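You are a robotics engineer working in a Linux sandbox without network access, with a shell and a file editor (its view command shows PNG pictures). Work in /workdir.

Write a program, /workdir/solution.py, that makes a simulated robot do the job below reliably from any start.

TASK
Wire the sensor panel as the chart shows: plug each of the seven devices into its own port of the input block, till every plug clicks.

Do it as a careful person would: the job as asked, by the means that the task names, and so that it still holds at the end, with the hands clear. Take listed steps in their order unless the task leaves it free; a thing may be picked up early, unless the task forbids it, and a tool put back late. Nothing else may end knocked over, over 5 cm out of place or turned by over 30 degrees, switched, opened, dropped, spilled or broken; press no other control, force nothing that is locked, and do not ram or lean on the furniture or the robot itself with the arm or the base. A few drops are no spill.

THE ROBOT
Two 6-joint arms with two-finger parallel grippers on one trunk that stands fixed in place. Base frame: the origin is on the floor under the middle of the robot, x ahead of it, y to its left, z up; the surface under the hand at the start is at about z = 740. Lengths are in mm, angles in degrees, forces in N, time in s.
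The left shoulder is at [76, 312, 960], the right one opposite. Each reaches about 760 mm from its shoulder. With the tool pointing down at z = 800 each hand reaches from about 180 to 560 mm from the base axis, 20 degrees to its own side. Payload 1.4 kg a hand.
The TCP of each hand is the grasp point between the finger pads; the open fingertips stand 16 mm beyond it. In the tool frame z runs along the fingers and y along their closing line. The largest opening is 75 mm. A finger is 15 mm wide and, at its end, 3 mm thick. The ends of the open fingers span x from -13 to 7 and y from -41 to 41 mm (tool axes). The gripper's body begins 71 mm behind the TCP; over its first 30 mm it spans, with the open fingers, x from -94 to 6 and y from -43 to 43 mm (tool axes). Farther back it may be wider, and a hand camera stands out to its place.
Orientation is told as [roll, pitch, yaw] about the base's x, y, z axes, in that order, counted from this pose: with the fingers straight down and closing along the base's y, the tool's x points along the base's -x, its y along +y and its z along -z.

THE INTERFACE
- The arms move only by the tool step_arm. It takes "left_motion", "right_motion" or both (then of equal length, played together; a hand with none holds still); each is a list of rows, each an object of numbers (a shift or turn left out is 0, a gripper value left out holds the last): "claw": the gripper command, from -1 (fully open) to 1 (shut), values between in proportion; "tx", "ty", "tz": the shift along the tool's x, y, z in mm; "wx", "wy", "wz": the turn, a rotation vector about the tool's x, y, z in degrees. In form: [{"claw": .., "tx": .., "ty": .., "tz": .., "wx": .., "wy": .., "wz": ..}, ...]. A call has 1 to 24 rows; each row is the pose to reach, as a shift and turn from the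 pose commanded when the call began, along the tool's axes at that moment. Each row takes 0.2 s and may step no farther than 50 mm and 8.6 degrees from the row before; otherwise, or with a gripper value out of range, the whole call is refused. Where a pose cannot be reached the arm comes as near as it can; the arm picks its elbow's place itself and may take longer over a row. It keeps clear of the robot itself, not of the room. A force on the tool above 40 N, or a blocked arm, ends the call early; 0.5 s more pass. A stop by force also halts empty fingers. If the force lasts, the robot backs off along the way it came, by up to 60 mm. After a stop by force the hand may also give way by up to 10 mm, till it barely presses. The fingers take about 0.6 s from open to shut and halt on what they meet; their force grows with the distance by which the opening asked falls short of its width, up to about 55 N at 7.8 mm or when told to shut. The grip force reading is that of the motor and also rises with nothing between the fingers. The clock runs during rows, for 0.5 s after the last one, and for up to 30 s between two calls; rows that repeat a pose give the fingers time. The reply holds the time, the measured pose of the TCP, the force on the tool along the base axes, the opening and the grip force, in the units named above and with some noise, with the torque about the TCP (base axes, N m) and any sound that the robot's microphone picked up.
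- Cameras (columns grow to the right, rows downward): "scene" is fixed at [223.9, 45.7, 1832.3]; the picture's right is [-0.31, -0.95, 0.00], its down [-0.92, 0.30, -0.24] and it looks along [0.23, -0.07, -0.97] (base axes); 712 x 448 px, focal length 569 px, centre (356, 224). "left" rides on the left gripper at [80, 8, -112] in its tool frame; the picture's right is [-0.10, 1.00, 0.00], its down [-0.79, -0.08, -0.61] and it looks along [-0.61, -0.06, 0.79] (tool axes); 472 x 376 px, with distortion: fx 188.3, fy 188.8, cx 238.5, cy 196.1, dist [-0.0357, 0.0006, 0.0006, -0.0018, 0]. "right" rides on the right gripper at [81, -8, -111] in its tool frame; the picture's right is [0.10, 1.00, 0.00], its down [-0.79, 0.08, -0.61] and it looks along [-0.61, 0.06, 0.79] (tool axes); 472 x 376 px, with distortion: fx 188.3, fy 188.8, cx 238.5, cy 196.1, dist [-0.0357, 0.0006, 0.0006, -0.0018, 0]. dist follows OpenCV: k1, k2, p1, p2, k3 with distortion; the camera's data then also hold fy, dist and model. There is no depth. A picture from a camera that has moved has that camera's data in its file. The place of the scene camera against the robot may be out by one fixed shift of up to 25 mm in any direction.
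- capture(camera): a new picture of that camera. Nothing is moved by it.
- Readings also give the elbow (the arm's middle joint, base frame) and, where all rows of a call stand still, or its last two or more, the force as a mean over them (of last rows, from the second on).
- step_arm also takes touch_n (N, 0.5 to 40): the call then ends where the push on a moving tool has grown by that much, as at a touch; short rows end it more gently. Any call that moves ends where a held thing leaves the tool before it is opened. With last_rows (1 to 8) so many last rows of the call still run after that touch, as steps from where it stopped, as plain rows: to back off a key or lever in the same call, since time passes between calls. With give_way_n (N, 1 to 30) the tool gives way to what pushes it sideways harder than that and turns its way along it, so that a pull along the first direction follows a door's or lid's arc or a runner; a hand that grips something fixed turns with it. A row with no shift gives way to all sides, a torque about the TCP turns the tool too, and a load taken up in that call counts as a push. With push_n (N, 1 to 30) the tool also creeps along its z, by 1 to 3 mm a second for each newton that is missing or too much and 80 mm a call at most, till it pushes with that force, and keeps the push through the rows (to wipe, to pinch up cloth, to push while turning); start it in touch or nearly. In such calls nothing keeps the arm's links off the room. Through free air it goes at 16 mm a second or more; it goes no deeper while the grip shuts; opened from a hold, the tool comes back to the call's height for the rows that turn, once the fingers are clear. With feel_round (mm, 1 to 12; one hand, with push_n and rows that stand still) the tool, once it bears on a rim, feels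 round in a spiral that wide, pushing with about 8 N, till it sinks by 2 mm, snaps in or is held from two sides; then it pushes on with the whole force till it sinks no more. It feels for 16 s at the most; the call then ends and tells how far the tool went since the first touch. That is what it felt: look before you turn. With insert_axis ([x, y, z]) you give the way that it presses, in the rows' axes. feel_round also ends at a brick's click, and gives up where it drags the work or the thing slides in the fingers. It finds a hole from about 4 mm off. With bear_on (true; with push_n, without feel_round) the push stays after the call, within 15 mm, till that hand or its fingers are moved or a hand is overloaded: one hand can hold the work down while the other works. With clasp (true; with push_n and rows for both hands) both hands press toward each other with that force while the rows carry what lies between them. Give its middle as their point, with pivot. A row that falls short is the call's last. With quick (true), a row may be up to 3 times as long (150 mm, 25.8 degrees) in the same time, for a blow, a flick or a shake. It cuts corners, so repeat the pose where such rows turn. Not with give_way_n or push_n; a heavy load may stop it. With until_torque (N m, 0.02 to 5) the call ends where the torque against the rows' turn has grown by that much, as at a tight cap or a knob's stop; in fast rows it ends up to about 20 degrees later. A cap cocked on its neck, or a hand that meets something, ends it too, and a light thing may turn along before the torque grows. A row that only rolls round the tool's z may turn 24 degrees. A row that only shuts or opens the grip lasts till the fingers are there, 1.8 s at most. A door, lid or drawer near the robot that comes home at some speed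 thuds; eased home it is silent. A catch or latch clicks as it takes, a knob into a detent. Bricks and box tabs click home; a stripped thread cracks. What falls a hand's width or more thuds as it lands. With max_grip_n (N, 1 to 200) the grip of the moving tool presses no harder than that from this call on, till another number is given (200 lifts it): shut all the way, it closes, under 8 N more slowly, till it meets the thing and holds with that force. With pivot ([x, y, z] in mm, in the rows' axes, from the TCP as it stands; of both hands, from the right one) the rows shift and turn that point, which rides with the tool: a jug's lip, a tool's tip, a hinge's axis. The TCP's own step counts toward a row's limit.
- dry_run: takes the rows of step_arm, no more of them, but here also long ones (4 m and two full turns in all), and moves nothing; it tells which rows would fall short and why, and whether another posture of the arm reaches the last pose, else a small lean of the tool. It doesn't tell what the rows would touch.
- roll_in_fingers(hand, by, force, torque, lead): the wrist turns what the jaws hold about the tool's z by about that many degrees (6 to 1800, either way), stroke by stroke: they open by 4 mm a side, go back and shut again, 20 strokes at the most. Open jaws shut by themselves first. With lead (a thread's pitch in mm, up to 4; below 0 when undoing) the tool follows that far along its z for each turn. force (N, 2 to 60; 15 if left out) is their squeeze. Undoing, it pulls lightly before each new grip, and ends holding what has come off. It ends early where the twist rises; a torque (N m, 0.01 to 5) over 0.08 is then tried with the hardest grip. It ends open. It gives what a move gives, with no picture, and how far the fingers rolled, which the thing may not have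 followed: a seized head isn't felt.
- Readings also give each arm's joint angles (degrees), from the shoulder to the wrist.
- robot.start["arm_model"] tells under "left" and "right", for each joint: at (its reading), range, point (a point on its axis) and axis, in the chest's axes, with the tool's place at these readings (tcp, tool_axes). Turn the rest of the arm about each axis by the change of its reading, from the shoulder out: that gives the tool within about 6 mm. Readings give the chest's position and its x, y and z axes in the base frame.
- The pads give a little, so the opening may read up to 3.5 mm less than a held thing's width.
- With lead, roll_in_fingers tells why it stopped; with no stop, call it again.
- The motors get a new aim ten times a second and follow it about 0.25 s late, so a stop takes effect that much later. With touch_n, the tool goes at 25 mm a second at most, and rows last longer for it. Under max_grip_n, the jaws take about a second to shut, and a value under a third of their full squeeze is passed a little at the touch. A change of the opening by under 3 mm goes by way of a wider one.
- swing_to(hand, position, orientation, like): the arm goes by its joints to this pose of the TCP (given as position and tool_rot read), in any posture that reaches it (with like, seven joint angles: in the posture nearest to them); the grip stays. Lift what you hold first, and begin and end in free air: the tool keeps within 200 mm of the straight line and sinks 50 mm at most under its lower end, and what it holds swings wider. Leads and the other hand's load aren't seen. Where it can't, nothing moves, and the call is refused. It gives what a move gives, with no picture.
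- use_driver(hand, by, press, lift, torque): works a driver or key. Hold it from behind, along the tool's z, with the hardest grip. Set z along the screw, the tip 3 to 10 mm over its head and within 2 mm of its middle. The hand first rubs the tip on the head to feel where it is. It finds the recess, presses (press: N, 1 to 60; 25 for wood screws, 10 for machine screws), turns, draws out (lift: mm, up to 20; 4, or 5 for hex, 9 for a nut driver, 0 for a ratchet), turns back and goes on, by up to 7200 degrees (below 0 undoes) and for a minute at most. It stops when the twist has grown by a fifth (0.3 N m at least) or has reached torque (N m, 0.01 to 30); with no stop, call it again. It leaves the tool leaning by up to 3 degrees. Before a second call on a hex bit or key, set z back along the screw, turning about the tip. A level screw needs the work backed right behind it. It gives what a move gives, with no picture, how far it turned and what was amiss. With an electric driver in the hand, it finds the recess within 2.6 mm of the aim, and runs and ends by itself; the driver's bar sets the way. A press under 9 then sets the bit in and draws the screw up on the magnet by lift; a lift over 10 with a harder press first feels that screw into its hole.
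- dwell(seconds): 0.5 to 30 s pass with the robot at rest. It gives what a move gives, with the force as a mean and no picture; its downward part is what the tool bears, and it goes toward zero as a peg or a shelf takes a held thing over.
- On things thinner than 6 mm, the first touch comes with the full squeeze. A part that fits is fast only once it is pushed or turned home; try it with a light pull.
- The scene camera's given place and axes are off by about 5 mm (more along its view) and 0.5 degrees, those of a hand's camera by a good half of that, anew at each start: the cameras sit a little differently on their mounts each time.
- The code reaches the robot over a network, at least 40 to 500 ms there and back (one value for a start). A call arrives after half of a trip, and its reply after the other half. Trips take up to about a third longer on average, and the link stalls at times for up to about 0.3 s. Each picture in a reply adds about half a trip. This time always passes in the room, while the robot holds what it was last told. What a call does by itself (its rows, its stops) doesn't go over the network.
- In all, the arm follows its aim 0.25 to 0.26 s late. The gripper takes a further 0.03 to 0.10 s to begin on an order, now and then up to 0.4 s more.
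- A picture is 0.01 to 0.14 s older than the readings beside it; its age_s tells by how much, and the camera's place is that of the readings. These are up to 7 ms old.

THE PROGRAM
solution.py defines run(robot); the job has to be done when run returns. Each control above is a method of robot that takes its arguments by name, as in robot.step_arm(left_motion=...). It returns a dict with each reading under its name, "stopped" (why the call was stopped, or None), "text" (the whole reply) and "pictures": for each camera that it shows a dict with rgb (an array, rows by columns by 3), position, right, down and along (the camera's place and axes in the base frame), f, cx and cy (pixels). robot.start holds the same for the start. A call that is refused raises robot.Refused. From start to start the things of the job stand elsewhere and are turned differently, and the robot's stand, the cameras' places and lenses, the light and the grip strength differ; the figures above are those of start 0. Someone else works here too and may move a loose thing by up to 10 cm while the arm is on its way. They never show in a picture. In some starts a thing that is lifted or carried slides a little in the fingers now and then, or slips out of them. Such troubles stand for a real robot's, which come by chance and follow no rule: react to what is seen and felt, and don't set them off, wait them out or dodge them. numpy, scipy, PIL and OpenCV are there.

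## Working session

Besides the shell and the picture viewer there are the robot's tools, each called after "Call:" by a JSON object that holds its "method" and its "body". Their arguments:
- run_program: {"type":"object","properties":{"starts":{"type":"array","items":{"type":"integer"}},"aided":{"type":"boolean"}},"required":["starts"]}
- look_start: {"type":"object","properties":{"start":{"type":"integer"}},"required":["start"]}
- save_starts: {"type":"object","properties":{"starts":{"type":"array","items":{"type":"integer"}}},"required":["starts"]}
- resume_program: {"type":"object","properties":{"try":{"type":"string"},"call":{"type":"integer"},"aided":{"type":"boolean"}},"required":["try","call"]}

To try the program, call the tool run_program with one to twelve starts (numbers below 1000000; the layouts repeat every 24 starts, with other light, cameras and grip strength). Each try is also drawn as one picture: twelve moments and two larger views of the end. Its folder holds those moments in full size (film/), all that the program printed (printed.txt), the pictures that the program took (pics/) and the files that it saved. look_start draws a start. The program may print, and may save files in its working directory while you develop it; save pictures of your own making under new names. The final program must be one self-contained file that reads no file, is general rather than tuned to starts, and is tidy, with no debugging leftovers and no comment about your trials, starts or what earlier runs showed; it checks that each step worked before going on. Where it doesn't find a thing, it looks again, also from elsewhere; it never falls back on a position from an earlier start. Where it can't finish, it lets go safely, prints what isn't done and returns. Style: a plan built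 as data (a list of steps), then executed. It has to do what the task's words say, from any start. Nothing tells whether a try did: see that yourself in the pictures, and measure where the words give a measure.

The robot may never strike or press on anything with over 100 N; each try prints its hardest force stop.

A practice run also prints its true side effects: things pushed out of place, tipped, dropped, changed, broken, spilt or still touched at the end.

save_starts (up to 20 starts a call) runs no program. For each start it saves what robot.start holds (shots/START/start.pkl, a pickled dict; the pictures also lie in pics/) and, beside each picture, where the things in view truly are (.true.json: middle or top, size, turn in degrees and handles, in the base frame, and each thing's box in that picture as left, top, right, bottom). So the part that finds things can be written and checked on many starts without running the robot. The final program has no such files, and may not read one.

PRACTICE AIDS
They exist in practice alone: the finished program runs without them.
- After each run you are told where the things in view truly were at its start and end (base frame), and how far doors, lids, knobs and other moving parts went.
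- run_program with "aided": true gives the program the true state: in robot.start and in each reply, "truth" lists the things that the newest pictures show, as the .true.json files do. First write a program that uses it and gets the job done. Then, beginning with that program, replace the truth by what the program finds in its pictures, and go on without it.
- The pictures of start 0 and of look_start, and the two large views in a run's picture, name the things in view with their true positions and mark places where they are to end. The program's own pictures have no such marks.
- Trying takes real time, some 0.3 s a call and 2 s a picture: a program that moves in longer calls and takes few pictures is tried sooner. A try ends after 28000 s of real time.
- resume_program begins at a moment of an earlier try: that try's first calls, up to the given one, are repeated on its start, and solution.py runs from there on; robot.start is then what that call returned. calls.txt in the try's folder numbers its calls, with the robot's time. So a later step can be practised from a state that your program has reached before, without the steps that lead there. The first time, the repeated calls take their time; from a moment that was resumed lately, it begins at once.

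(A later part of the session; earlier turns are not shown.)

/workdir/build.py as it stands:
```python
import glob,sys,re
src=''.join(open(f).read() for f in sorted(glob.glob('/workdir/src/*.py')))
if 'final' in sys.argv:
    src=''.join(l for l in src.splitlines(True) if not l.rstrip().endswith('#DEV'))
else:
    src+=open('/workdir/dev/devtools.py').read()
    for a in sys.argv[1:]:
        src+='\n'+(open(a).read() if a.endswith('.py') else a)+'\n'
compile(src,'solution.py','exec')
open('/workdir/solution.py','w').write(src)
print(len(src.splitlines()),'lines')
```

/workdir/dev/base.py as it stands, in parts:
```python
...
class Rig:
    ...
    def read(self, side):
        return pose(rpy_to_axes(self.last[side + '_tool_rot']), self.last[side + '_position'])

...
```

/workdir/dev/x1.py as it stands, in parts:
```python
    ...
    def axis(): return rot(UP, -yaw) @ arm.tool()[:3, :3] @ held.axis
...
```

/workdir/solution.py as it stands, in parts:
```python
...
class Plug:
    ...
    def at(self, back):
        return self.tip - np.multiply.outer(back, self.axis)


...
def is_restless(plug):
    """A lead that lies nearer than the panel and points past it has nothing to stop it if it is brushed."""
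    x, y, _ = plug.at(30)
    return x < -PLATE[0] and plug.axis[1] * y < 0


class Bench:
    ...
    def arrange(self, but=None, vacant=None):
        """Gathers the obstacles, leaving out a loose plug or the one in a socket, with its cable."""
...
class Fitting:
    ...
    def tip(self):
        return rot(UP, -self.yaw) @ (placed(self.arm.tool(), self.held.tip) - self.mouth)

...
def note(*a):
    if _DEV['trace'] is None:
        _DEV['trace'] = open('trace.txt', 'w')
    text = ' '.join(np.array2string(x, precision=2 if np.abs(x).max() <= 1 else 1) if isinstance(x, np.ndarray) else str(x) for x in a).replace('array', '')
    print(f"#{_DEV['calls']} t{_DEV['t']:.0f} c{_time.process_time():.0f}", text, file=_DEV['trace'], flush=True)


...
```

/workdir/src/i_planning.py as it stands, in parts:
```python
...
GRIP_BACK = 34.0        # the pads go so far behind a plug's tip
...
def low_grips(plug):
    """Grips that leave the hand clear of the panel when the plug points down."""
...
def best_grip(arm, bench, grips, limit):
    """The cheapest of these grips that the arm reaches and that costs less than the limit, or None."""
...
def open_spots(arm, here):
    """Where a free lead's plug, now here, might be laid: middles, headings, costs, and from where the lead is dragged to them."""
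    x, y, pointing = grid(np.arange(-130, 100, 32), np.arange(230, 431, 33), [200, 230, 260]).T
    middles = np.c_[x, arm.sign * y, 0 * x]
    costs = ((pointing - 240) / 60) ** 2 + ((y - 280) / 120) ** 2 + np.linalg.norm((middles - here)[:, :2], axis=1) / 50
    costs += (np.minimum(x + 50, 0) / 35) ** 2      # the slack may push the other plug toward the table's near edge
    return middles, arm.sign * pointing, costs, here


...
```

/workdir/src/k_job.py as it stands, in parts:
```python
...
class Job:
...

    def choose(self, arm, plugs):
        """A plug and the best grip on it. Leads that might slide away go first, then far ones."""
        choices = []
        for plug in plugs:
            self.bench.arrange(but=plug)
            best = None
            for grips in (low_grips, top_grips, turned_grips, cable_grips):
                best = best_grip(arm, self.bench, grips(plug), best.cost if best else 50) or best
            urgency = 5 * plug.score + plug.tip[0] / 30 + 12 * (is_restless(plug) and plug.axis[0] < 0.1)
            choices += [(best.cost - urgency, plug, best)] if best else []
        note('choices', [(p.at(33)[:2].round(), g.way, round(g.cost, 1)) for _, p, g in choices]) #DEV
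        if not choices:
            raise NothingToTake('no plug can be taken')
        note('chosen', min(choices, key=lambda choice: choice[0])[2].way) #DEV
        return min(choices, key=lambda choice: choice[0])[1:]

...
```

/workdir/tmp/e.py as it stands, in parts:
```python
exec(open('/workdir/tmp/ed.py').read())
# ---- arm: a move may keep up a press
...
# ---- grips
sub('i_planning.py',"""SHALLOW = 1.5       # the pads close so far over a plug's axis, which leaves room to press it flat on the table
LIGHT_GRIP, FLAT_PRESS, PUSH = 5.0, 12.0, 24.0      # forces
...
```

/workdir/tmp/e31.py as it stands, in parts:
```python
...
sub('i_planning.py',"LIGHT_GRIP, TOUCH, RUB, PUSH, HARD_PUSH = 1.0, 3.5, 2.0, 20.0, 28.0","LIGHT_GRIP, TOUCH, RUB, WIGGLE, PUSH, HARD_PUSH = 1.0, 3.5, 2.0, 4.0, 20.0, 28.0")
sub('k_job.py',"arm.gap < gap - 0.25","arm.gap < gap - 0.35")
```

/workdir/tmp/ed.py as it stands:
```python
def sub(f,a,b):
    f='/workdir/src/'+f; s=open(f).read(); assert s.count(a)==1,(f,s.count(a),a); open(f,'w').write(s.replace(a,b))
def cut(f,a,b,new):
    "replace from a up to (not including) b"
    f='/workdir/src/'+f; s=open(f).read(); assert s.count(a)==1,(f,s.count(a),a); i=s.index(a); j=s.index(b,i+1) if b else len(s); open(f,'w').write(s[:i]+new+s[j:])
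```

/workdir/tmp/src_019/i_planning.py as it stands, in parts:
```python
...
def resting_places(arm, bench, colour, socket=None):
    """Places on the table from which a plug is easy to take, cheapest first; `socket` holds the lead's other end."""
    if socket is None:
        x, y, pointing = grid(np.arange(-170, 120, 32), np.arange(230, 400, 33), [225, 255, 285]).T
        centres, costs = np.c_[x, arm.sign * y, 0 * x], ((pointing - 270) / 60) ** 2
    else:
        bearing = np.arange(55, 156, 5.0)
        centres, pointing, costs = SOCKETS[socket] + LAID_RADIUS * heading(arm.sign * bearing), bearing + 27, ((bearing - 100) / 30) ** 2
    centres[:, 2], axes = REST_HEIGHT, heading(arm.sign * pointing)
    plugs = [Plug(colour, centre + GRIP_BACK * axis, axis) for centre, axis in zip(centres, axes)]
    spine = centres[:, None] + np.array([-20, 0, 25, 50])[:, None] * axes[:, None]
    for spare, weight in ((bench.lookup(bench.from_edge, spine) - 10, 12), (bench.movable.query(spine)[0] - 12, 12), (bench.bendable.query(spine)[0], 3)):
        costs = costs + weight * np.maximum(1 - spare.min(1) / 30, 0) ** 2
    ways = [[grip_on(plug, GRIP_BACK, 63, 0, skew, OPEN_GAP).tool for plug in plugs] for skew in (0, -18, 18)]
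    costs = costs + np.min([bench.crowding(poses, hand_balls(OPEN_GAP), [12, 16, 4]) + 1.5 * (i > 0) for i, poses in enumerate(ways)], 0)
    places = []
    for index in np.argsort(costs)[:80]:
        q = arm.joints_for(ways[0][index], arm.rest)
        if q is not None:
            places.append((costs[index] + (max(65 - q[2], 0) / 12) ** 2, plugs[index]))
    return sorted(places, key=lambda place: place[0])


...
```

```bash
cd /workdir && cat src/0_head.py src/1_job_data.py src/a_geometry.py src/h_bench.py src/j_fitting.py
```

```text
"""Wires the sensor panel: each of the seven devices to its own port of the input block.

Each arm serves its own side of the panel. The hand's camera fits the panel's outline, which tells where the hand truly
is. For each plug the hand looks over the table, takes the plug at a slant, sets it upright on its socket, feels for the
mouth and pushes till it clicks. If an attempt fails, the lead is laid down and the step begins anew from fresh pictures.

Lengths are in mm, angles in degrees, forces in N. Places are in the panel's frame unless said otherwise.
"""
import functools
import itertools
import math
from dataclasses import dataclass, replace

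import cv2
import numpy as np
from scipy.spatial import cKDTree
from scipy.spatial.distance import cdist
from scipy.spatial.transform import Rotation

# The chart's rows: device, port. Far ports come first, so that the hand never has to reach past a plugged lead.
WIRING = [('NETWORK', 'NET'), ('SUPPLY', '24 V'), ('BIN B', '1'), ('VACUUM', '2'), ('BIN A', '3'), ('BIN C', '5'), ('NEST', '6')]

LATCHING, UNLATCHING = 'snap', 'pop'        # what the microphone tells
TABLE_Z, TABLE_HALF_WIDTH, MAX_GAP = 740.0, 545.0, 75.0
AHEAD = 460.0       # the panel is first looked for so far ahead of the robot


# ---------------------------------------------------------------- geometry

UP = np.array([0.0, 0.0, 1.0])
DOWN_POSE = np.diag([-1.0, 1.0, -1.0])


def unit(v):
    v = np.asarray(v, float)
    return v / (np.linalg.norm(v, axis=-1, keepdims=True) + 1e-12)


def rot(axis, degrees):
    return cv2.Rodrigues(unit(axis) * math.radians(degrees))[0]


def rotvec(R):
    return Rotation.from_matrix(R).as_rotvec()


def pose(R, p):
    T = np.eye(4)
    T[:3, :3], T[:3, 3] = R, p
    return T


def inv(T):
    return pose(T[:3, :3].T, -T[:3, :3].T @ T[:3, 3])


def placed(T, points):
    return np.asarray(points, float) @ T[:3, :3].T + T[:3, 3]


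def shifted(T, by):
    return pose(T[:3, :3], T[:3, 3] + by)


def nudged(T, d):
    """T shifted by d[:3] (mm) and turned about its own origin by d[3:] (radians), in the outer axes."""
    return pose(cv2.Rodrigues(np.asarray(d[3:], float))[0] @ T[:3, :3], T[:3, 3] + d[:3])


def difference(A, B):
    """The nudge that takes A to B."""
    return np.r_[B[:3, 3] - A[:3, 3], rotvec(B[:3, :3] @ A[:3, :3].T)]


def between(A, B, share):
    return nudged(A, share * difference(A, B))


def apart(A, B):
    """Distance (mm) and angle (degrees) between two poses."""
    d = difference(A, B)
    return np.linalg.norm(d[:3]), math.degrees(np.linalg.norm(d[3:]))


def squared_up(columns):
    u, _, vt = np.linalg.svd(np.array(columns, float).T)
    return u @ vt


def tool_axes(yaw, tilt):
    """At yaw 0 the hand's camera is on the robot's side of the fingers; a positive tilt lowers it."""
    return rot(UP, yaw) @ rot([0, 1, 0], -tilt) @ DOWN_POSE


def glide(A, B, most_mm, most_degrees):
    """Poses from just after A to B. Roll, tilt and yaw change evenly, so the wrist never turns round the back."""
    mm = apart(A, B)[0]
    a, b = Rotation.from_matrix([A[:3, :3] @ DOWN_POSE, B[:3, :3] @ DOWN_POSE]).as_euler('xyz', degrees=True)
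    count = max(1, math.ceil(max(mm / most_mm, np.linalg.norm(b - a) / most_degrees)))
    shares = np.arange(1, count + 1)[:, None] / count
    turns = Rotation.from_euler('xyz', a + shares * (b - a), degrees=True).as_matrix() @ DOWN_POSE
    return [pose(R, p) for R, p in zip(turns, A[:3, 3] + shares * (B[:3, 3] - A[:3, 3]))]


def heading(degrees, rise=0.0):
    a, b = np.broadcast_arrays(np.radians(degrees), np.radians(rise))
    return np.stack([np.cos(a) * np.cos(b), np.sin(a) * np.cos(b), np.sin(b)], -1)


def bearing_of(v):
    return math.degrees(math.atan2(v[1], v[0]))


def rise_of(v):
    return math.degrees(math.atan2(v[2], math.hypot(v[0], v[1])))


def grid(*ranges):
    return np.stack(np.meshgrid(*ranges, indexing='ij'), -1).reshape(-1, len(ranges)).astype(float)


def ramp(value, low, high):
    return np.clip((value - low) / (high - low), 0, 1)


# ---------------------------------------------------------------- what stands in the way

SEATED_DEPTH = 11.0
NOWHERE = [0, 0, -500]      # keeps a set of obstacles from being empty


def colour_of(socket):
    return {**DEVICES, **PORTS}[socket][2]


def standing(socket):
    return Plug(colour_of(socket), SOCKETS[socket] - SEATED_DEPTH * UP, -UP)


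def arch(a, b):
    """The likely course of a cable from plug a to plug b."""
    s = np.linspace(0, 1, 40)[:, None]
    ends = a.at(PLUG_LENGTH), b.at(PLUG_LENGTH)
    curves = [(1 - s) ** 3 * ends[0] + 3 * (1 - s) ** 2 * s * (ends[0] - pull * a.axis) + 3 * (1 - s) * s ** 2 * (ends[1] - pull * b.axis)
              + s ** 3 * ends[1] for pull in range(20, 200, 15)]
    return min(curves, key=lambda curve: abs(np.linalg.norm(np.diff(curve, axis=0), axis=1).sum() - CABLE_LENGTH))


def is_restless(plug):
    """A lead that lies nearer than the panel and points past it has nothing to stop it if it is brushed."""
    x, y, _ = plug.at(30)
    return x < -PLATE[0] and plug.axis[1] * y < 0


class Bench:
    """The table as last seen: the panel, the plugs and cables, and tall things such as the chart."""

    CELL = 4.0
    XS, YS = np.arange(-320, 400, CELL), np.arange(-600, 601, CELL)
    CELLS = grid(XS, YS, [0]).reshape(len(XS), len(YS), 3)
    ON_PANEL = (np.abs(CELLS[..., :2]) < np.add(PLATE, 12)).all(2)

    def __init__(self):
        self.plugged, self.doubtful = [], set()     # sockets with a plug in them; those whose plug has to be set anew
        self.arches = {}        # the cable between each pair of joined sockets
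        self.loose = {1: [], -1: []}        # plugs lying on the left and on the right
        self.bystanders = []        # plugs as they lay before the present lead was lifted
        self.forget_tries()
        self.seen_bare = np.zeros(self.ON_PANEL.shape, bool)
        self.note_table([])
        self.arrange()

    def forget_tries(self):
        self.failed_grips, self.tried_places = [], np.zeros((0, 3))

    def is_fast(self, socket):
        return socket in self.plugged and socket not in self.doubtful

    def vacate(self, socket):
        self.plugged.remove(socket)
        self.doubtful.discard(socket)
        self.arches = {pair: curve for pair, curve in self.arches.items() if socket not in pair}
        self.arrange()

    def note_table(self, views):
        """Whatever is beyond the panel and has never shown the table's blue counts as a tall thing."""
        for view in views:
            uv = view.project(self.CELLS)
            self.seen_bare |= (sample(view.channel['yellow'], uv) < view.table_tone / 2) & view.shows(uv)
        bare = cv2.morphologyEx(self.seen_bare.astype(np.uint8), cv2.MORPH_OPEN, np.ones((2, 2)), borderValue=0)
        self.top = cv2.morphologyEx(bare | self.ON_PANEL, cv2.MORPH_CLOSE, np.ones((9, 9))) > 0
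        tall = (~self.top & (self.CELLS[..., 0] > PLATE[0] + 45)).astype(np.uint8)
        self.from_tall = self.CELL * (cv2.distanceTransform(1 - tall, cv2.DIST_L2, 5) - cv2.distanceTransform(tall, cv2.DIST_L2, 5))
        self.from_edge = self.CELL * cv2.distanceTransform((self.top & ~self.ON_PANEL).astype(np.uint8), cv2.DIST_L2, 5)

    def lookup(self, plan, points):
        return sample(plan, (points[..., 1::-1] - [self.YS[0], self.XS[0]]) / self.CELL)

    def arrange(self, but=None, vacant=None):
        """Gathers the obstacles, leaving out a loose plug or the one in a socket, with its cable."""
        def tree(parts):
            return cKDTree(np.vstack([NOWHERE, *parts]))
        backs, loose = np.arange(6, 50, 5.0), [plug for plug in self.loose[1] + self.loose[-1] if plug is not but]
        arches = [curve for pair, curve in self.arches.items() if vacant not in pair]
        cables = np.vstack([NOWHERE, *[plug.cable for plug in loose], *arches])
        if but is not None:
            cables = cables[cdist(cables, but.cable[:22]).min(1) > 7]
        self.fixed = tree([standing(socket).at(backs) for socket in self.plugged if socket != vacant]
                          + [centre - 7 * UP for centre in [*SOCKETS.values(), CAP]])
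        self.movable, self.bendable = tree([plug.at(backs) for plug in loose]), tree([cables])
        self.restless = tree([part for plug in loose if is_restless(plug) for part in (plug.at(backs), plug.cable)])

    def lift(self, plug):
        """Forgets a plug that the hand has taken, with the rest of its lead."""
        for side, plugs in self.loose.items():
            self.loose[side] = [other for other in plugs
                                if other is not plug and np.linalg.norm(other.at(PLUG_LENGTH) - plug.cable[-1]) > 8]
        self.arrange()

    def room(self, poses, balls):
        """For each pose of these balls: their distance from fixed things, from loose plugs and from cables (up to 20 mm)."""
        poses, nearest = np.array(poses), np.full((3, len(poses)), 20.0)
        for radius in np.unique(balls[:, 3]):
            some = balls[balls[:, 3] == radius, :3]
            points = (some @ poses[:, :3, :3].transpose(0, 2, 1) + poses[:, None, :3, 3]).reshape(-1, 3)
            fingertip = np.tile((some[:, 2] > 0) & (radius == 0), len(poses))      # these may graze
            fixed, movable, bendable = (tree.query(points, distance_upper_bound=radius + 29)[0]
                                        for tree in (self.fixed, self.movable, self.bendable))
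            from_tall = self.lookup(self.from_tall, points)
            fixed = np.min([np.minimum(points[:, 2], PANEL.distance(points)) + 6 * fingertip, fixed - 8.5 + 3 * fingertip,
                            np.maximum(from_tall, (points[:, 2] - 70 + 2 * from_tall) / 2.2) - 6,
                            TABLE_HALF_WIDTH - np.abs(points[:, 1])], 0)
            distances = np.array([fixed, movable - 8, bendable - CABLE_RADIUS]) - radius
            nearest = np.minimum(nearest, distances.reshape(3, len(poses), -1).min(2))
        return nearest.T

    def crowding(self, poses, balls, margins):
        """For each pose a cost that grows as the balls come nearer than the margins; about 10 at a touch."""
        short = np.maximum(1 - self.room(poses, balls) / margins, 0)
        return (np.minimum(short, [99, 2, 1.5]) ** 2) @ [16.0, 5.0, 1.5]


# ---------------------------------------------------------------- getting a plug into a socket

class Fitting:
    """A held plug at a socket. Places are told from the socket's mouth: ahead, sideways, up."""

    def __init__(self, arm, bench, held, yaw, socket):
        self.arm, self.bench, self.held, self.yaw, self.mouth = arm, bench, held, yaw, SOCKETS[socket]

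    def look(self):
        self.arm.look(self.bench.plugged)

    def tip(self):
        return rot(UP, -self.yaw) @ (placed(self.arm.tool(), self.held.tip) - self.mouth)

    def tool_for(self, tip, give=0.0, lean=None):
        held = self.held if lean is None else swivelled(self.held, lean)
        return upright(held, self.yaw, self.mouth + rot(UP, self.yaw) @ tip, give)

    def press_along(self, goal, speed, rub=0.0):
        self.arm.line(goal, speed=speed, free=False, pressing=(self.held.tip, rub * heading(self.yaw) - TOUCH * UP))
        self.look()

    def wiggle(self, goal, circling, force):
        """Presses down, and round in a circle, with these forces."""
        sides = [circling * min(step / 3, 1) * heading(self.yaw + 30 * step) for step in range(1, 16)] + [np.zeros(3)] * 2
        return self.arm.send([self.arm.leaning(goal, self.held.tip, side - force * UP) for side in sides])

    def find_mouth(self, give):
        """The camera can't tell well how far ahead the plug is. So its nose is set on the near rim and slid on till it drops in."""
        arm, drift = self.arm, -2 * math.sin(math.radians(self.yaw))        # a sweep across the arm's reach strays sideways
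        for behind, aside, farthest in ((7, 0, 5), (5, 0, 8), (8, 1.2, 8), (4, -1.2, 8)):
            above = self.tool_for([-behind, aside, 6], give)
            arm.line(above, speed=0.3)
            self.look()
            arm.settle(above, self.held.tip, [2.5, 1.0, 2.5], 2)
            note('before', 'yaw', self.yaw, 'give', give, 'tip', self.tip()) #DEV
            truth('before', arm, self.held) #DEV
            if np.linalg.norm(self.tip() - [-behind, aside, 6]) > 10:       # something holds the hand back
                break
            arm.line(shifted(above, -8 * UP), speed=0.08, free=False)
            _, sideways, rim = self.tip()
            self.press_along(self.tool_for([6, aside - drift - 0.7 * (sideways - aside), rim - 0.7], give), 0.015, RUB)
            ahead, sideways, height = self.tip()
            note('lowered tip', self.tip(), 'rim', rim.round(1)) #DEV
            truth('lowered', arm, self.held) #DEV
            sunk = min(rim - 2.3, -1.5)
            if -8 < ahead < 5.2 and abs(sideways) < 4 and -10.5 < height < sunk and (ahead > -2 or self.is_caught(give)):
                return True
            if -4 < ahead < farthest and abs(sideways) < 2.5 and sunk - 1 < height < min(rim - 0.7, 1.2) and self.unwedge(sunk):
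                return True
            drift = float(np.clip(drift + 0.8 * (sideways - aside), -5, 5))
            self.withdraw()
        return False

    def unwedge(self, sunk):
        """A nose that sticks in the mouth tells how the plug truly leans. Rights the plug, and tells whether it then sinks."""
        supposed, self.held = self.held, swivelled(self.held, self.told_lean())
        goal = self.tool_for([0, 0, self.tip()[2] - 1], least_give(self.bench, self.held, self.yaw, self.mouth)[0])
        self.arm.line(goal, speed=0.1, free=False, pressing=(self.held.tip, -TOUCH * UP))
        self.wiggle(goal, 1.5, 2 * TOUCH)
        self.look()
        note('stirred', self.tip(), round(lean_of(supposed)), round(lean_of(self.held))) #DEV
        ahead, sideways, height = self.tip()
        if math.hypot(ahead, sideways) < 4 and height < sunk:
            return True
        self.held = supposed
        return False

    def is_caught(self, give):
        """A nose that has dropped beside the socket, not into it, can be drawn back freely."""
        before = self.tip()
        self.press_along(self.tool_for(before - [7, 0, 0.7], give), 0.04, -0.7 * RUB)
        note('back test', before, self.tip()) #DEV
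        back, _, down = before - self.tip()
        if back > 7.5 or down > 3.5:
            return False
        self.press_along(self.tool_for(before - [0, 0, 0.7], give), 0.1)
        return True

    def told_lean(self):
        """How the plug must lean in the fingers for its nose to be in the middle of the socket."""
        T, back = self.arm.tool(), back_of(self.held)
        run = (self.mouth - placed(T, self.held.at(back)))[:2]
        x, _, z = [*run, -math.sqrt(max(back ** 2 - run @ run, 1))] @ T[:3, :3]
        return math.degrees(math.atan2(x, z))

    def is_borne(self):
        """Whether the plug is still between the pads, and its nose no deeper than the socket."""
        return self.arm.gap > 10 and self.tip()[2] > -14

    def stand_up(self, lean):
        """Raises the wrist while the socket holds the nose, so that the plug turns to this lean in a light grip.

        Tells whether the socket still bears the plug.
        """
        if not self.arm.aim_is_sure:
            self.arm.confirm_aim()
        self.arm.grip(0, max_grip_n=LIGHT_GRIP)
        behind, depth = 4.5, self.tip()[2] - 1
        for _ in range(3):
            self.press_along(self.tool_for([-behind, 0, depth], lean=lean), 0.15)
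            self.held = swivelled(self.held, self.told_lean())
            note('stood up, lean', round(lean_of(self.held)), 'tip', self.tip(), 'gap', self.arm.gap) #DEV
            truth('stood', self.arm, self.held) #DEV
            if lean_of(self.held) < lean + 4 or not self.is_borne():
                break
            behind += 0.6 * (lean_of(self.held) - lean)
        self.arm.grip(0, max_grip_n=200)
        return self.is_borne()

    def push(self, force, gives):
        """Pushes with the hand rocked to each of these angles, and wiggles, till the plug clicks. Tells whether it did."""
        arm = self.arm
        for give, wiggling in list(itertools.product(gives, (False, True)))[:-1]:
            if LATCHING in arm.heard or arm.gap <= 10 or self.tip()[2] < -25:
                break
            goal = self.tool_for([0, 0, self.tip()[2] - 3], give)
            reply = self.wiggle(goal, WIGGLE, PUSH) if wiggling else arm.ease_to(arm.leaning(goal, self.held.tip, -force * UP), 8)
            note('pressed', give, wiggling, 'F', _DEV['last'][arm.side + '_ft_force'], 'tip', self.tip(), LATCHING in arm.heard) #DEV
            truth('pressed', arm, self.held, True) #DEV
            if reply['cut']:
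                break
        arm.relax()
        return LATCHING in arm.heard

    def push_home(self):
        """A plug only latches upright, and how it leans in the fingers is known to a few degrees at best."""
        surprise = self.told_lean() - lean_of(self.held)
        self.held = swivelled(self.held, lean_of(self.held) + surprise - np.clip(surprise, -7, 1))
        note('lean', round(lean_of(self.held)), 'surprise', round(surprise)) #DEV
        if lean_of(self.held) > PUSH_LEAN + 6 and not self.stand_up(PUSH_LEAN - 2):
            return False
        return self.push(PUSH, [1, 6]) or self.is_borne() and self.stand_up(PUSH_LEAN - 9) and self.push(HARD_PUSH, [3, 9, 15, -3])

    def withdraw(self):
        """Draws the plug clear of the socket, pulling harder while it sticks. Tells whether it came out."""
        arm, heard = self.arm, set(self.arm.heard)
        for pull in (3, 10, 16, 22, 28):
            higher = self.tip() - np.clip(self.tip(), [-3, -3, -6], [3, 3, -6])
            arm.ease_to(arm.leaning(self.tool_for(higher, 3), self.held.tip, pull * UP), 5)
            note('pulled', pull, self.tip()) #DEV
            if self.tip()[2] > 2:
                break
        clear = self.tip()[2] > 2
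        if clear:
            arm.line(self.tool_for([0, 0, ABOVE_SOCKET]), speed=0.3, free=False)
        else:
            arm.relax()
        arm.heard = heard
        return clear
```

```bash
cd /workdir && cat src/g_arm.py; nproc; free -g; ls runs | tail -30
```

```text
class Arm:
    """One arm. Its readings are off by degrees, so each picture of the panel teaches a model of where it truly is.

    Poses that go in and out of this class are true ones, in the panel's frame.
    """

    LINK_MASS = np.array([1.5, 1.0, 0.45, 0.35, 0.8])
    YIELD = np.degrees(1 / np.array([80, 80, 80, 40, 10, 10]))      # degrees per N m
    BEAM_FRONT, BEAM_Z = 174.0, 850.0       # the beam that carries the arms, in the base frame
    IDLE_FRICTION = np.array([0.42, 0.33, 0.38, 0.68, 0.72, 0.78])      # degrees by which an unloaded joint trails its aim
    # Prior spread of the model: the panel's place; each joint's offset, flex under load and play; the camera's mount.
    SPREAD = np.r_[25, 25, 8, 0.008, 0.008, 0.08, np.radians([1, 1.5, 1.5, 3, 3, 3]), np.radians([0.01, 0.15, 0.3, 0.8, 0.8, 0.01]),
                   np.radians([0.15] * 6), [1.5] * 3, [0.005] * 3]

    def __init__(self, robot, side):
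        self.robot, self.side, self.sign = robot, side, 1 if side == 'left' else -1
        self.chain = Chain(robot.start, side)
        self.base = pose(np.eye(3), [-AHEAD, 0, -TABLE_Z])      # the robot's base in the panel's frame
        self.model, self.sightings, self.drift = np.zeros(len(self.SPREAD)), [], np.zeros(6)
        self.sag, self.stickiness = np.zeros(6), np.ones(6)
        self.table_level = 120.0
        self.aim, self.aim_is_sure, self.heard = None, False, set()
        self.take(robot.start)
        self.rest = np.array([0.0, 20, 115, 60, 90, 0])
        self.told_mount = self.mount = inv(self.reading) @ View(robot.start['pictures'][side]).told

    def listen(self, reply):
        self.heard |= {sound for sound in (LATCHING, UNLATCHING) if sound in reply['text']}

    def take(self, reply):
        self.listen(reply)
        turn = Rotation.from_euler('xyz', reply[self.side + '_tool_rot'], degrees=True).as_matrix()
        self.reading = pose(turn @ DOWN_POSE, reply[self.side + '_position'])
        self.aim = self.reading if self.aim is None else self.aim
        self.gap = reply[self.side + '_finger_gap']
        self.joints = list(reply[self.side + '_joint angles'])
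        self.q = self.chain.solve(self.reading, np.array(self.joints)[Chain.JOINTS], 0)[0]
        self.trail = self.chain.solve(self.aim, self.q, 0)[0] - self.q

    # ---- where the hand truly is

    def load(self, q):
        """Rough torque of the arm's weight on each joint."""
        F, P, A = self.chain.forward(q)
        lever = np.array([(P[1] + P[2]) / 2, (P[2] + P[3]) / 2, (P[3] + P[4]) / 2, P[4], 0.7 * P[5] + 0.3 * F[:3, 3]]) - P[:, None]
        reach = lever[..., 0] * A[:, None, 1] - lever[..., 1] * A[:, None, 0]
        return np.triu(reach, -1) @ self.LINK_MASS * 9.81e-3

    def camera(self, q, play, with_jacobian=False):
        m, load = self.model, self.load(q)
        F, P, A = self.chain.forward(q + np.degrees(m[6:12] + m[12:18] * load + m[18:24] * play))
        B = nudged(np.eye(4), m[:6]) @ self.base
        C = B @ F @ self.mount @ nudged(np.eye(4), m[24:])
        if not with_jacobian:
            return C
        A, R, eye, zero = A @ B[:3, :3].T, C[:3, :3], np.eye(3), np.zeros((3, 3))
        joints = np.vstack([np.cross(A, C[:3, 3] - placed(B, P)).T, A.T])
        return C, np.hstack([np.block([[eye, np.cross(eye, C[:3, 3] - m[:3]).T], [zero, eye]]),
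                             joints, joints * load, joints * play, np.block([[R, zero], [zero, R]])])

    def learn(self, T, information):
        covariance = 0.4 * np.linalg.inv(information + 1e-6 * np.eye(6)) + np.diag([0.5] * 3 + [0.003] * 3) ** 2
        self.sightings.append((self.q, self.play(), T, np.linalg.inv(covariance)))
        for _ in range(4 if len(self.sightings) < 4 else 1):
            H = np.diag(self.SPREAD ** -2.0)
            g = -H @ self.model
            for q, play, seen, weight in self.sightings[:8] + self.sightings[8:][-60:]:
                C, J = self.camera(q, play, True)
                error = difference(C, seen)
                weight = weight / (1 + (len(self.sightings) > 3) * (error @ weight @ error) / 25)
                H, g = H + J.T @ weight @ J, g + J.T @ weight @ error
            self.model = self.model + np.linalg.solve(H, g)

    def play(self):
        return np.clip(self.trail / 0.5, -1, 1)

    def tool(self, q=None):
        camera = self.camera(self.q, self.play()) if q is None else self.camera(q, np.zeros(6))
        return nudged(camera, self.drift) @ inv(self.mount)

    def joints_for(self, T, q=None, margin=4.0):
        """Joint readings that put the tool at T, or None."""
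        q = self.q if q is None else q
        for allowed in (30, 5, 1):
            q, miss = self.chain.solve(self.chain.forward(q)[0] @ inv(self.tool(q)) @ T, q, margin)
            if miss > allowed:
                return None
        return q if self.room(q) > min(0, self.room(self.q) - 1) else None

    def room(self, q):
        """How far elbow and wrist are from the table's side, where a wall may be, and the hand from the beam and the upper arm."""
        F, P, _ = self.chain.forward(q)
        wall = TABLE_HALF_WIDTH - (np.abs(placed(self.base, P[2:])[:, 1]) + [60, 47, 47, 47]).max()
        balls = hand_balls(0)[hand_balls(0)[:, 3] > 0]
        points, upper_arm = placed(F, balls[:, :3]), unit(P[2] - P[1])
        beam = np.hypot(np.maximum(points[:, 0] - self.BEAM_FRONT, 0), np.maximum(np.abs(points[:, 2] - self.BEAM_Z) - 17, 0))
        link = np.linalg.norm(points - P[1] - np.maximum((points - P[1]) @ upper_arm, 0)[:, None] * upper_arm, axis=1) - 47
        return min(wall, (np.minimum(beam, link) - balls[:, 3]).min())

    # ---- looking

    def snapshot(self):
        reply = self.robot.capture(camera=self.side)
        self.listen(reply)
        view = View(reply['pictures'][self.side])
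        view.blind = view.cover(hand_silhouette(self.gap), 2, self.mount)
        view.table_level = self.table_level = view.table_level or self.table_level
        q = self.chain.solve(view.told @ inv(self.told_mount), self.q, 0)[0]
        self.q, self.trail = q, self.trail + self.q - q
        return view

    def look(self, without=()):
        """A picture with the true pose of its camera; `without` names sockets that are plugged."""
        view = self.snapshot()
        expected = self.camera(self.q, self.play())
        if len(self.sightings) < 4:
            T, share, information = lock_on_panel(view, expected, without)
        else:
            spread = (3, 0.015) if len(self.sightings) < 8 else (1.2, 0.005)
            T, share, information = PANEL.track(view, expected, [5, 4, 3, 2, 2], spread, without)
            if 0 < share < 0.5:
                wider = PANEL.track(view, expected, [12, 10, 8, 6, 4, 3, 2, 2], (6, 0.03), without)
                T, share, information = wider if wider[1] > share + 0.15 else (T, share, information)
        view.locked, self.drift = share > (0.6 if len(self.sightings) < 4 else 0.42), np.zeros(6)
        if view.locked:
            self.learn(T, information)
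            self.drift = difference(self.camera(self.q, self.play()), T)
        view.T = nudged(self.camera(self.q, self.play()), self.drift)
        note(f'look {self.side} share {share:.2f} surprise', difference(expected, T) * [1, 1, 1, 57.3, 57.3, 57.3]); keep(self, view) #DEV
        return view

    def find_fingers(self, views):
        """Corrects the camera's mount from pictures of the open fingers. Tells whether they were seen."""
        outline, fits = finger_outline(self.gap), []
        for view in views:
            view.blind = np.zeros_like(view.blind)
            fits.append(outline.track(view, self.told_mount, [9, 8, 6, 5, 4, 3, 2, 2], (3, 0.004)))
        offsets = [difference(self.told_mount, T) for T, share, _ in fits if share > 0.6]
        note('fingers', [(round(f[1], 2), difference(self.told_mount, f[0])[:3]) for f in fits]) #DEV
        if offsets:
            self.mount = nudged(self.told_mount, np.median(offsets, 0))
        return bool(offsets)

    # ---- moving

    def confirm_aim(self):
        """Rows count from the robot's commanded pose, which no reading tells. A swing to where the hand is sets it."""
        angles = Rotation.from_matrix(self.reading[:3, :3] @ DOWN_POSE).as_euler('xyz', degrees=True)
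        try:
            reply = self.robot.swing_to(hand=self.side, position=self.reading[:3, 3].tolist(), orientation=angles.tolist(),
                                        like=self.joints)
        except self.robot.Refused:
            note('swing refused', _why()) #DEV
            return
        self.aim, self.aim_is_sure = self.reading, not reply['stopped']
        self.take(reply)

    def step(self, rows, options):
        """The reply to these rows, with 'cut' set if they were refused or did not run to their end."""
        try:
            reply = self.robot.step_arm(**{self.side + '_motion': rows}, **options)
        except self.robot.Refused:
            note('step refused', _why()) #DEV
            return {**self.robot.dwell(seconds=0.5), 'cut': True}
        return {**reply, 'cut': bool(reply['stopped']) or 'out of reach' in reply['text']}

    def send(self, aims, gap=None, **options):
        """Plays the aims (poses as the robot reads them), split into rows of allowed length. Returns the last reply."""
        poses = [self.aim]
        for aim in aims:
            last, (mm, degrees) = poses[-1], apart(poses[-1], aim)
            parts = math.ceil(max(mm / 48, degrees / 8.3, 1e-6))
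            poses += [between(last, aim, (i + 1) / parts) for i in range(parts)]
        for first in range(1, len(poses), 24):
            part = poses[first:first + 24]
            rows = [dict(zip(('tx', 'ty', 'tz', 'wx', 'wy', 'wz'), np.r_[D[:3, 3], np.degrees(rotvec(D[:3, :3]))].round(4).tolist()))
                    for D in inv(self.aim) @ np.array(part)]
            if gap is not None:
                rows = [{**row, 'claw': float(np.clip(1 - 2 * gap / MAX_GAP, -1, 1))} for row in rows]
            reply = self.step(rows, options)
            self.aim, self.aim_is_sure = (None, False) if reply['cut'] else (part[-1], self.aim_is_sure)
            self.take(reply)
            if reply['cut']:
                break
        return reply

    def friction(self, q):
        """Degrees by which each joint trails a moving aim."""
        return self.stickiness * (self.IDLE_FRICTION + 0.16 * self.YIELD * np.abs(self.load(q)))

    def aim_at(self, q):
        return self.chain.forward(np.clip(q + self.sag, self.chain.low + 1, self.chain.high - 1))[0]

    def follow(self, path, gap=None, speed=1.0, free=True, pressing=None, **options):
        """Goes through the joint waypoints, each joint's aim leading by its friction.

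        `free`: it ends in free air. `pressing`: a point of the tool and the force that it is to keep up.
        """
        if not self.aim_is_sure:
            self.confirm_aim()
        aims, before = [], self.q
        for q in path:
            step = q - before
            mm, degrees = apart(self.chain.forward(before)[0], self.chain.forward(q)[0])
            count = max(1, math.ceil(max(mm / 42, degrees / 7.5, np.abs(step).max() / 9) / speed))
            way = np.clip(step / 0.12, -1, 1)
            lead = way * self.friction(q) + (0 if pressing is None else self.bend(q, *pressing))
            aims += [self.aim_at(before + share * step + lead) for share in np.arange(1, count + 1) / count]
            before = q
        reply = self.send(aims + aims[-1:], gap, **options)
        miss = np.clip(before - self.q, -1, 1)
        note('  follow', int(free), 'miss', before - self.q, 'way', way.round(), 'sag', self.sag, 'stick', self.stickiness, 'q', self.q.round(), 'F', reply[self.side + '_ft_force']); _dump(('move', dict(call=_DEV['calls'], side=self.side, free=free, cut=reply['cut'], q=self.q, goal=before, way=way, step=step, trail=self.trail, load=self.load(self.q), F=reply[self.side + '_ft_force']))) #DEV
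        if free and not reply['cut']:
            self.sag = np.clip(0.9 * self.sag + 0.45 * miss, -1.5, 1.5)
            self.stickiness = np.clip(self.stickiness + 0.08 * miss * way, 0.6, 1.6)
        return reply

    def bend(self, q, point, force):
        """How far the joints' aims must lead for a `point` of the tool to press with this force: the joints are springs."""
        F, origins, axes = self.chain.forward(q)
        return self.YIELD * (np.cross(axes, placed(F, point) - origins) @ (self.base[:3, :3].T @ force)) / 1000

    def leaning(self, T, point, force):
        """The aim that holds the tool at T while its `point` presses with this force. One too far off counts as blocked."""
        q = self.joints_for(T, margin=1.0)
        q = self.q if q is None else q
        bend = self.bend(q, point, force)
        lead = np.clip((q - self.q) / 0.5, -1, 1) * self.friction(q)
        aims = (self.aim_at(q + lead + share * bend) for share in np.arange(1, 0, -0.04))
        return next((aim for aim in aims if apart(aim, self.reading)[0] < 10 + 5 * max(np.linalg.norm(force), 20)), self.aim)

    def ease_to(self, aim, rows, **options):
        return self.send([between(self.aim, aim, share) for share in np.arange(1, rows + 1) / rows] + [aim] * 2, **options)

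    def relax(self):
        return self.ease_to(self.aim_at(self.q), 3)

    def straight(self, A, B, q):
        """Joint waypoints along the straight line from A to B, or None."""
        path = []
        for T in glide(A, B, 40, 15):
            q = self.joints_for(T, q, margin=2.5)
            if q is None:
                return None
            path.append(q)
        return path

    def line(self, T, **options):
        """Goes straight to T. Tells whether the move ran to its end."""
        path = self.straight(self.tool(), T, self.q)
        if path is None: note('line unreachable') #DEV
        return path is not None and not self.follow(path, **options)['cut']

    def settle(self, goal, point, allowed, tries):
        """Creeps up to the goal, until a point of the tool is off by less than `allowed` (ahead, sideways, up)."""
        across = unit(goal[:3, 1] * [1, 1, 0])
        for _ in range(tries):
            off = np.array([np.cross(across, UP), across, UP]) @ (placed(self.tool(), point) - placed(goal, point))
            note('settle', off) #DEV
            if (np.abs(off) < allowed).all():
                break
            self.line(goal, speed=0.3)

    def grip(self, gap, **options):
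        return self.send([self.aim] * 3, gap, **options)
2
               total        used        free      shared  buff/cache   available
Mem:               3           0           3           0           0           3
Swap:              0           0           0
033_start59
034_start45
034_start50
034_start52
034_start58
035_start60
035_start61
035_start62
035_start63
035_start64
035_start65
035_start66
035_start67
035_start68
035_start69
035_start70
035_start71
036_start72
036_start73
036_start74
036_start75
036_start76
036_start77
036_start78
036_start79
036_start80
036_start81
036_start82
036_start90
037_start76
```

```bash
cd /workdir && cat > /tmp/e1.py <<'EOF'
exec(open('/workdir/tmp/ed.py').read())
cut('k_job.py','    def choose(self','        note(\'choices\'','''    def choose(self, arm, plugs):
        """A plug and the best grip on it. Leads that might slide away go first, then far ones; a plug just moved in vain goes last."""
        bench, choices = self.bench, []
        for plug in plugs:
            bench.arrange(but=plug)
            best = low = best_grip(arm, bench, low_grips(plug), 50)
            for grips in (top_grips, turned_grips, cable_grips):
                best = best_grip(arm, bench, grips(plug), best.cost if best else 50) or best
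            in_vain = best is not low and any(np.linalg.norm(bench.tried_places[-1:] - plug.at(GRIP_BACK), axis=1) < 25)
            urgency = 5 * plug.score + plug.tip[0] / 30 + 12 * (is_restless(plug) and plug.axis[0] < 0.1) - 14 * in_vain
            choices += [(best.cost - urgency, plug, best)] if best else []
''')
sub('i_planning.py','np.arange(230, 431, 33)','np.arange(230, 400, 33)')
EOF
python3 /tmp/e1.py && python3 build.py final && python3 tmp/unused.py; awk 'length>135{print FILENAME": "FNR": "length}' solution.py; grep -n -i -E "note\(|watch\(|truth|_DEV|keep\(|keep_scene|_why|_dump|start [0-9]|trial|debug|open\(" solution.py | grep -v note_table; python3 -m pyflakes solution.py 2>&1 | head
```

```text
1927 lines
unused const _
undefined set()
solution.py: 443: 137
solution.py: 559: 138
solution.py: 957: 138
solution.py: 1203: 138
510:        trials = random.multivariate_normal(mean, covariance, count)
511:        best = trials[np.argsort(score(trials))[-count // 8:]]
519:    def unpack(trials):
520:        axes = heading(trials[:, 3], trials[:, 4])
521:        return trials[:, :3] + 30 * axes, axes
523:    def score(trials):
524:        tips, axes = unpack(trials)
542:    def unpack(trials):
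543:        axes = heading(bearing_of(plug.axis) + trials[:, -1], rise_of(plug.axis))
544:        return plug.at(30) + trials[:, :-1] @ directions + 30 * axes, axes
546:    def score(trials):
547:        return plug_evidence([view], plug.colour, *unpack(trials)).mean(1) - ((trials / spread) ** 2).sum(1) / 150
python3.13: No module named pyflakes
```

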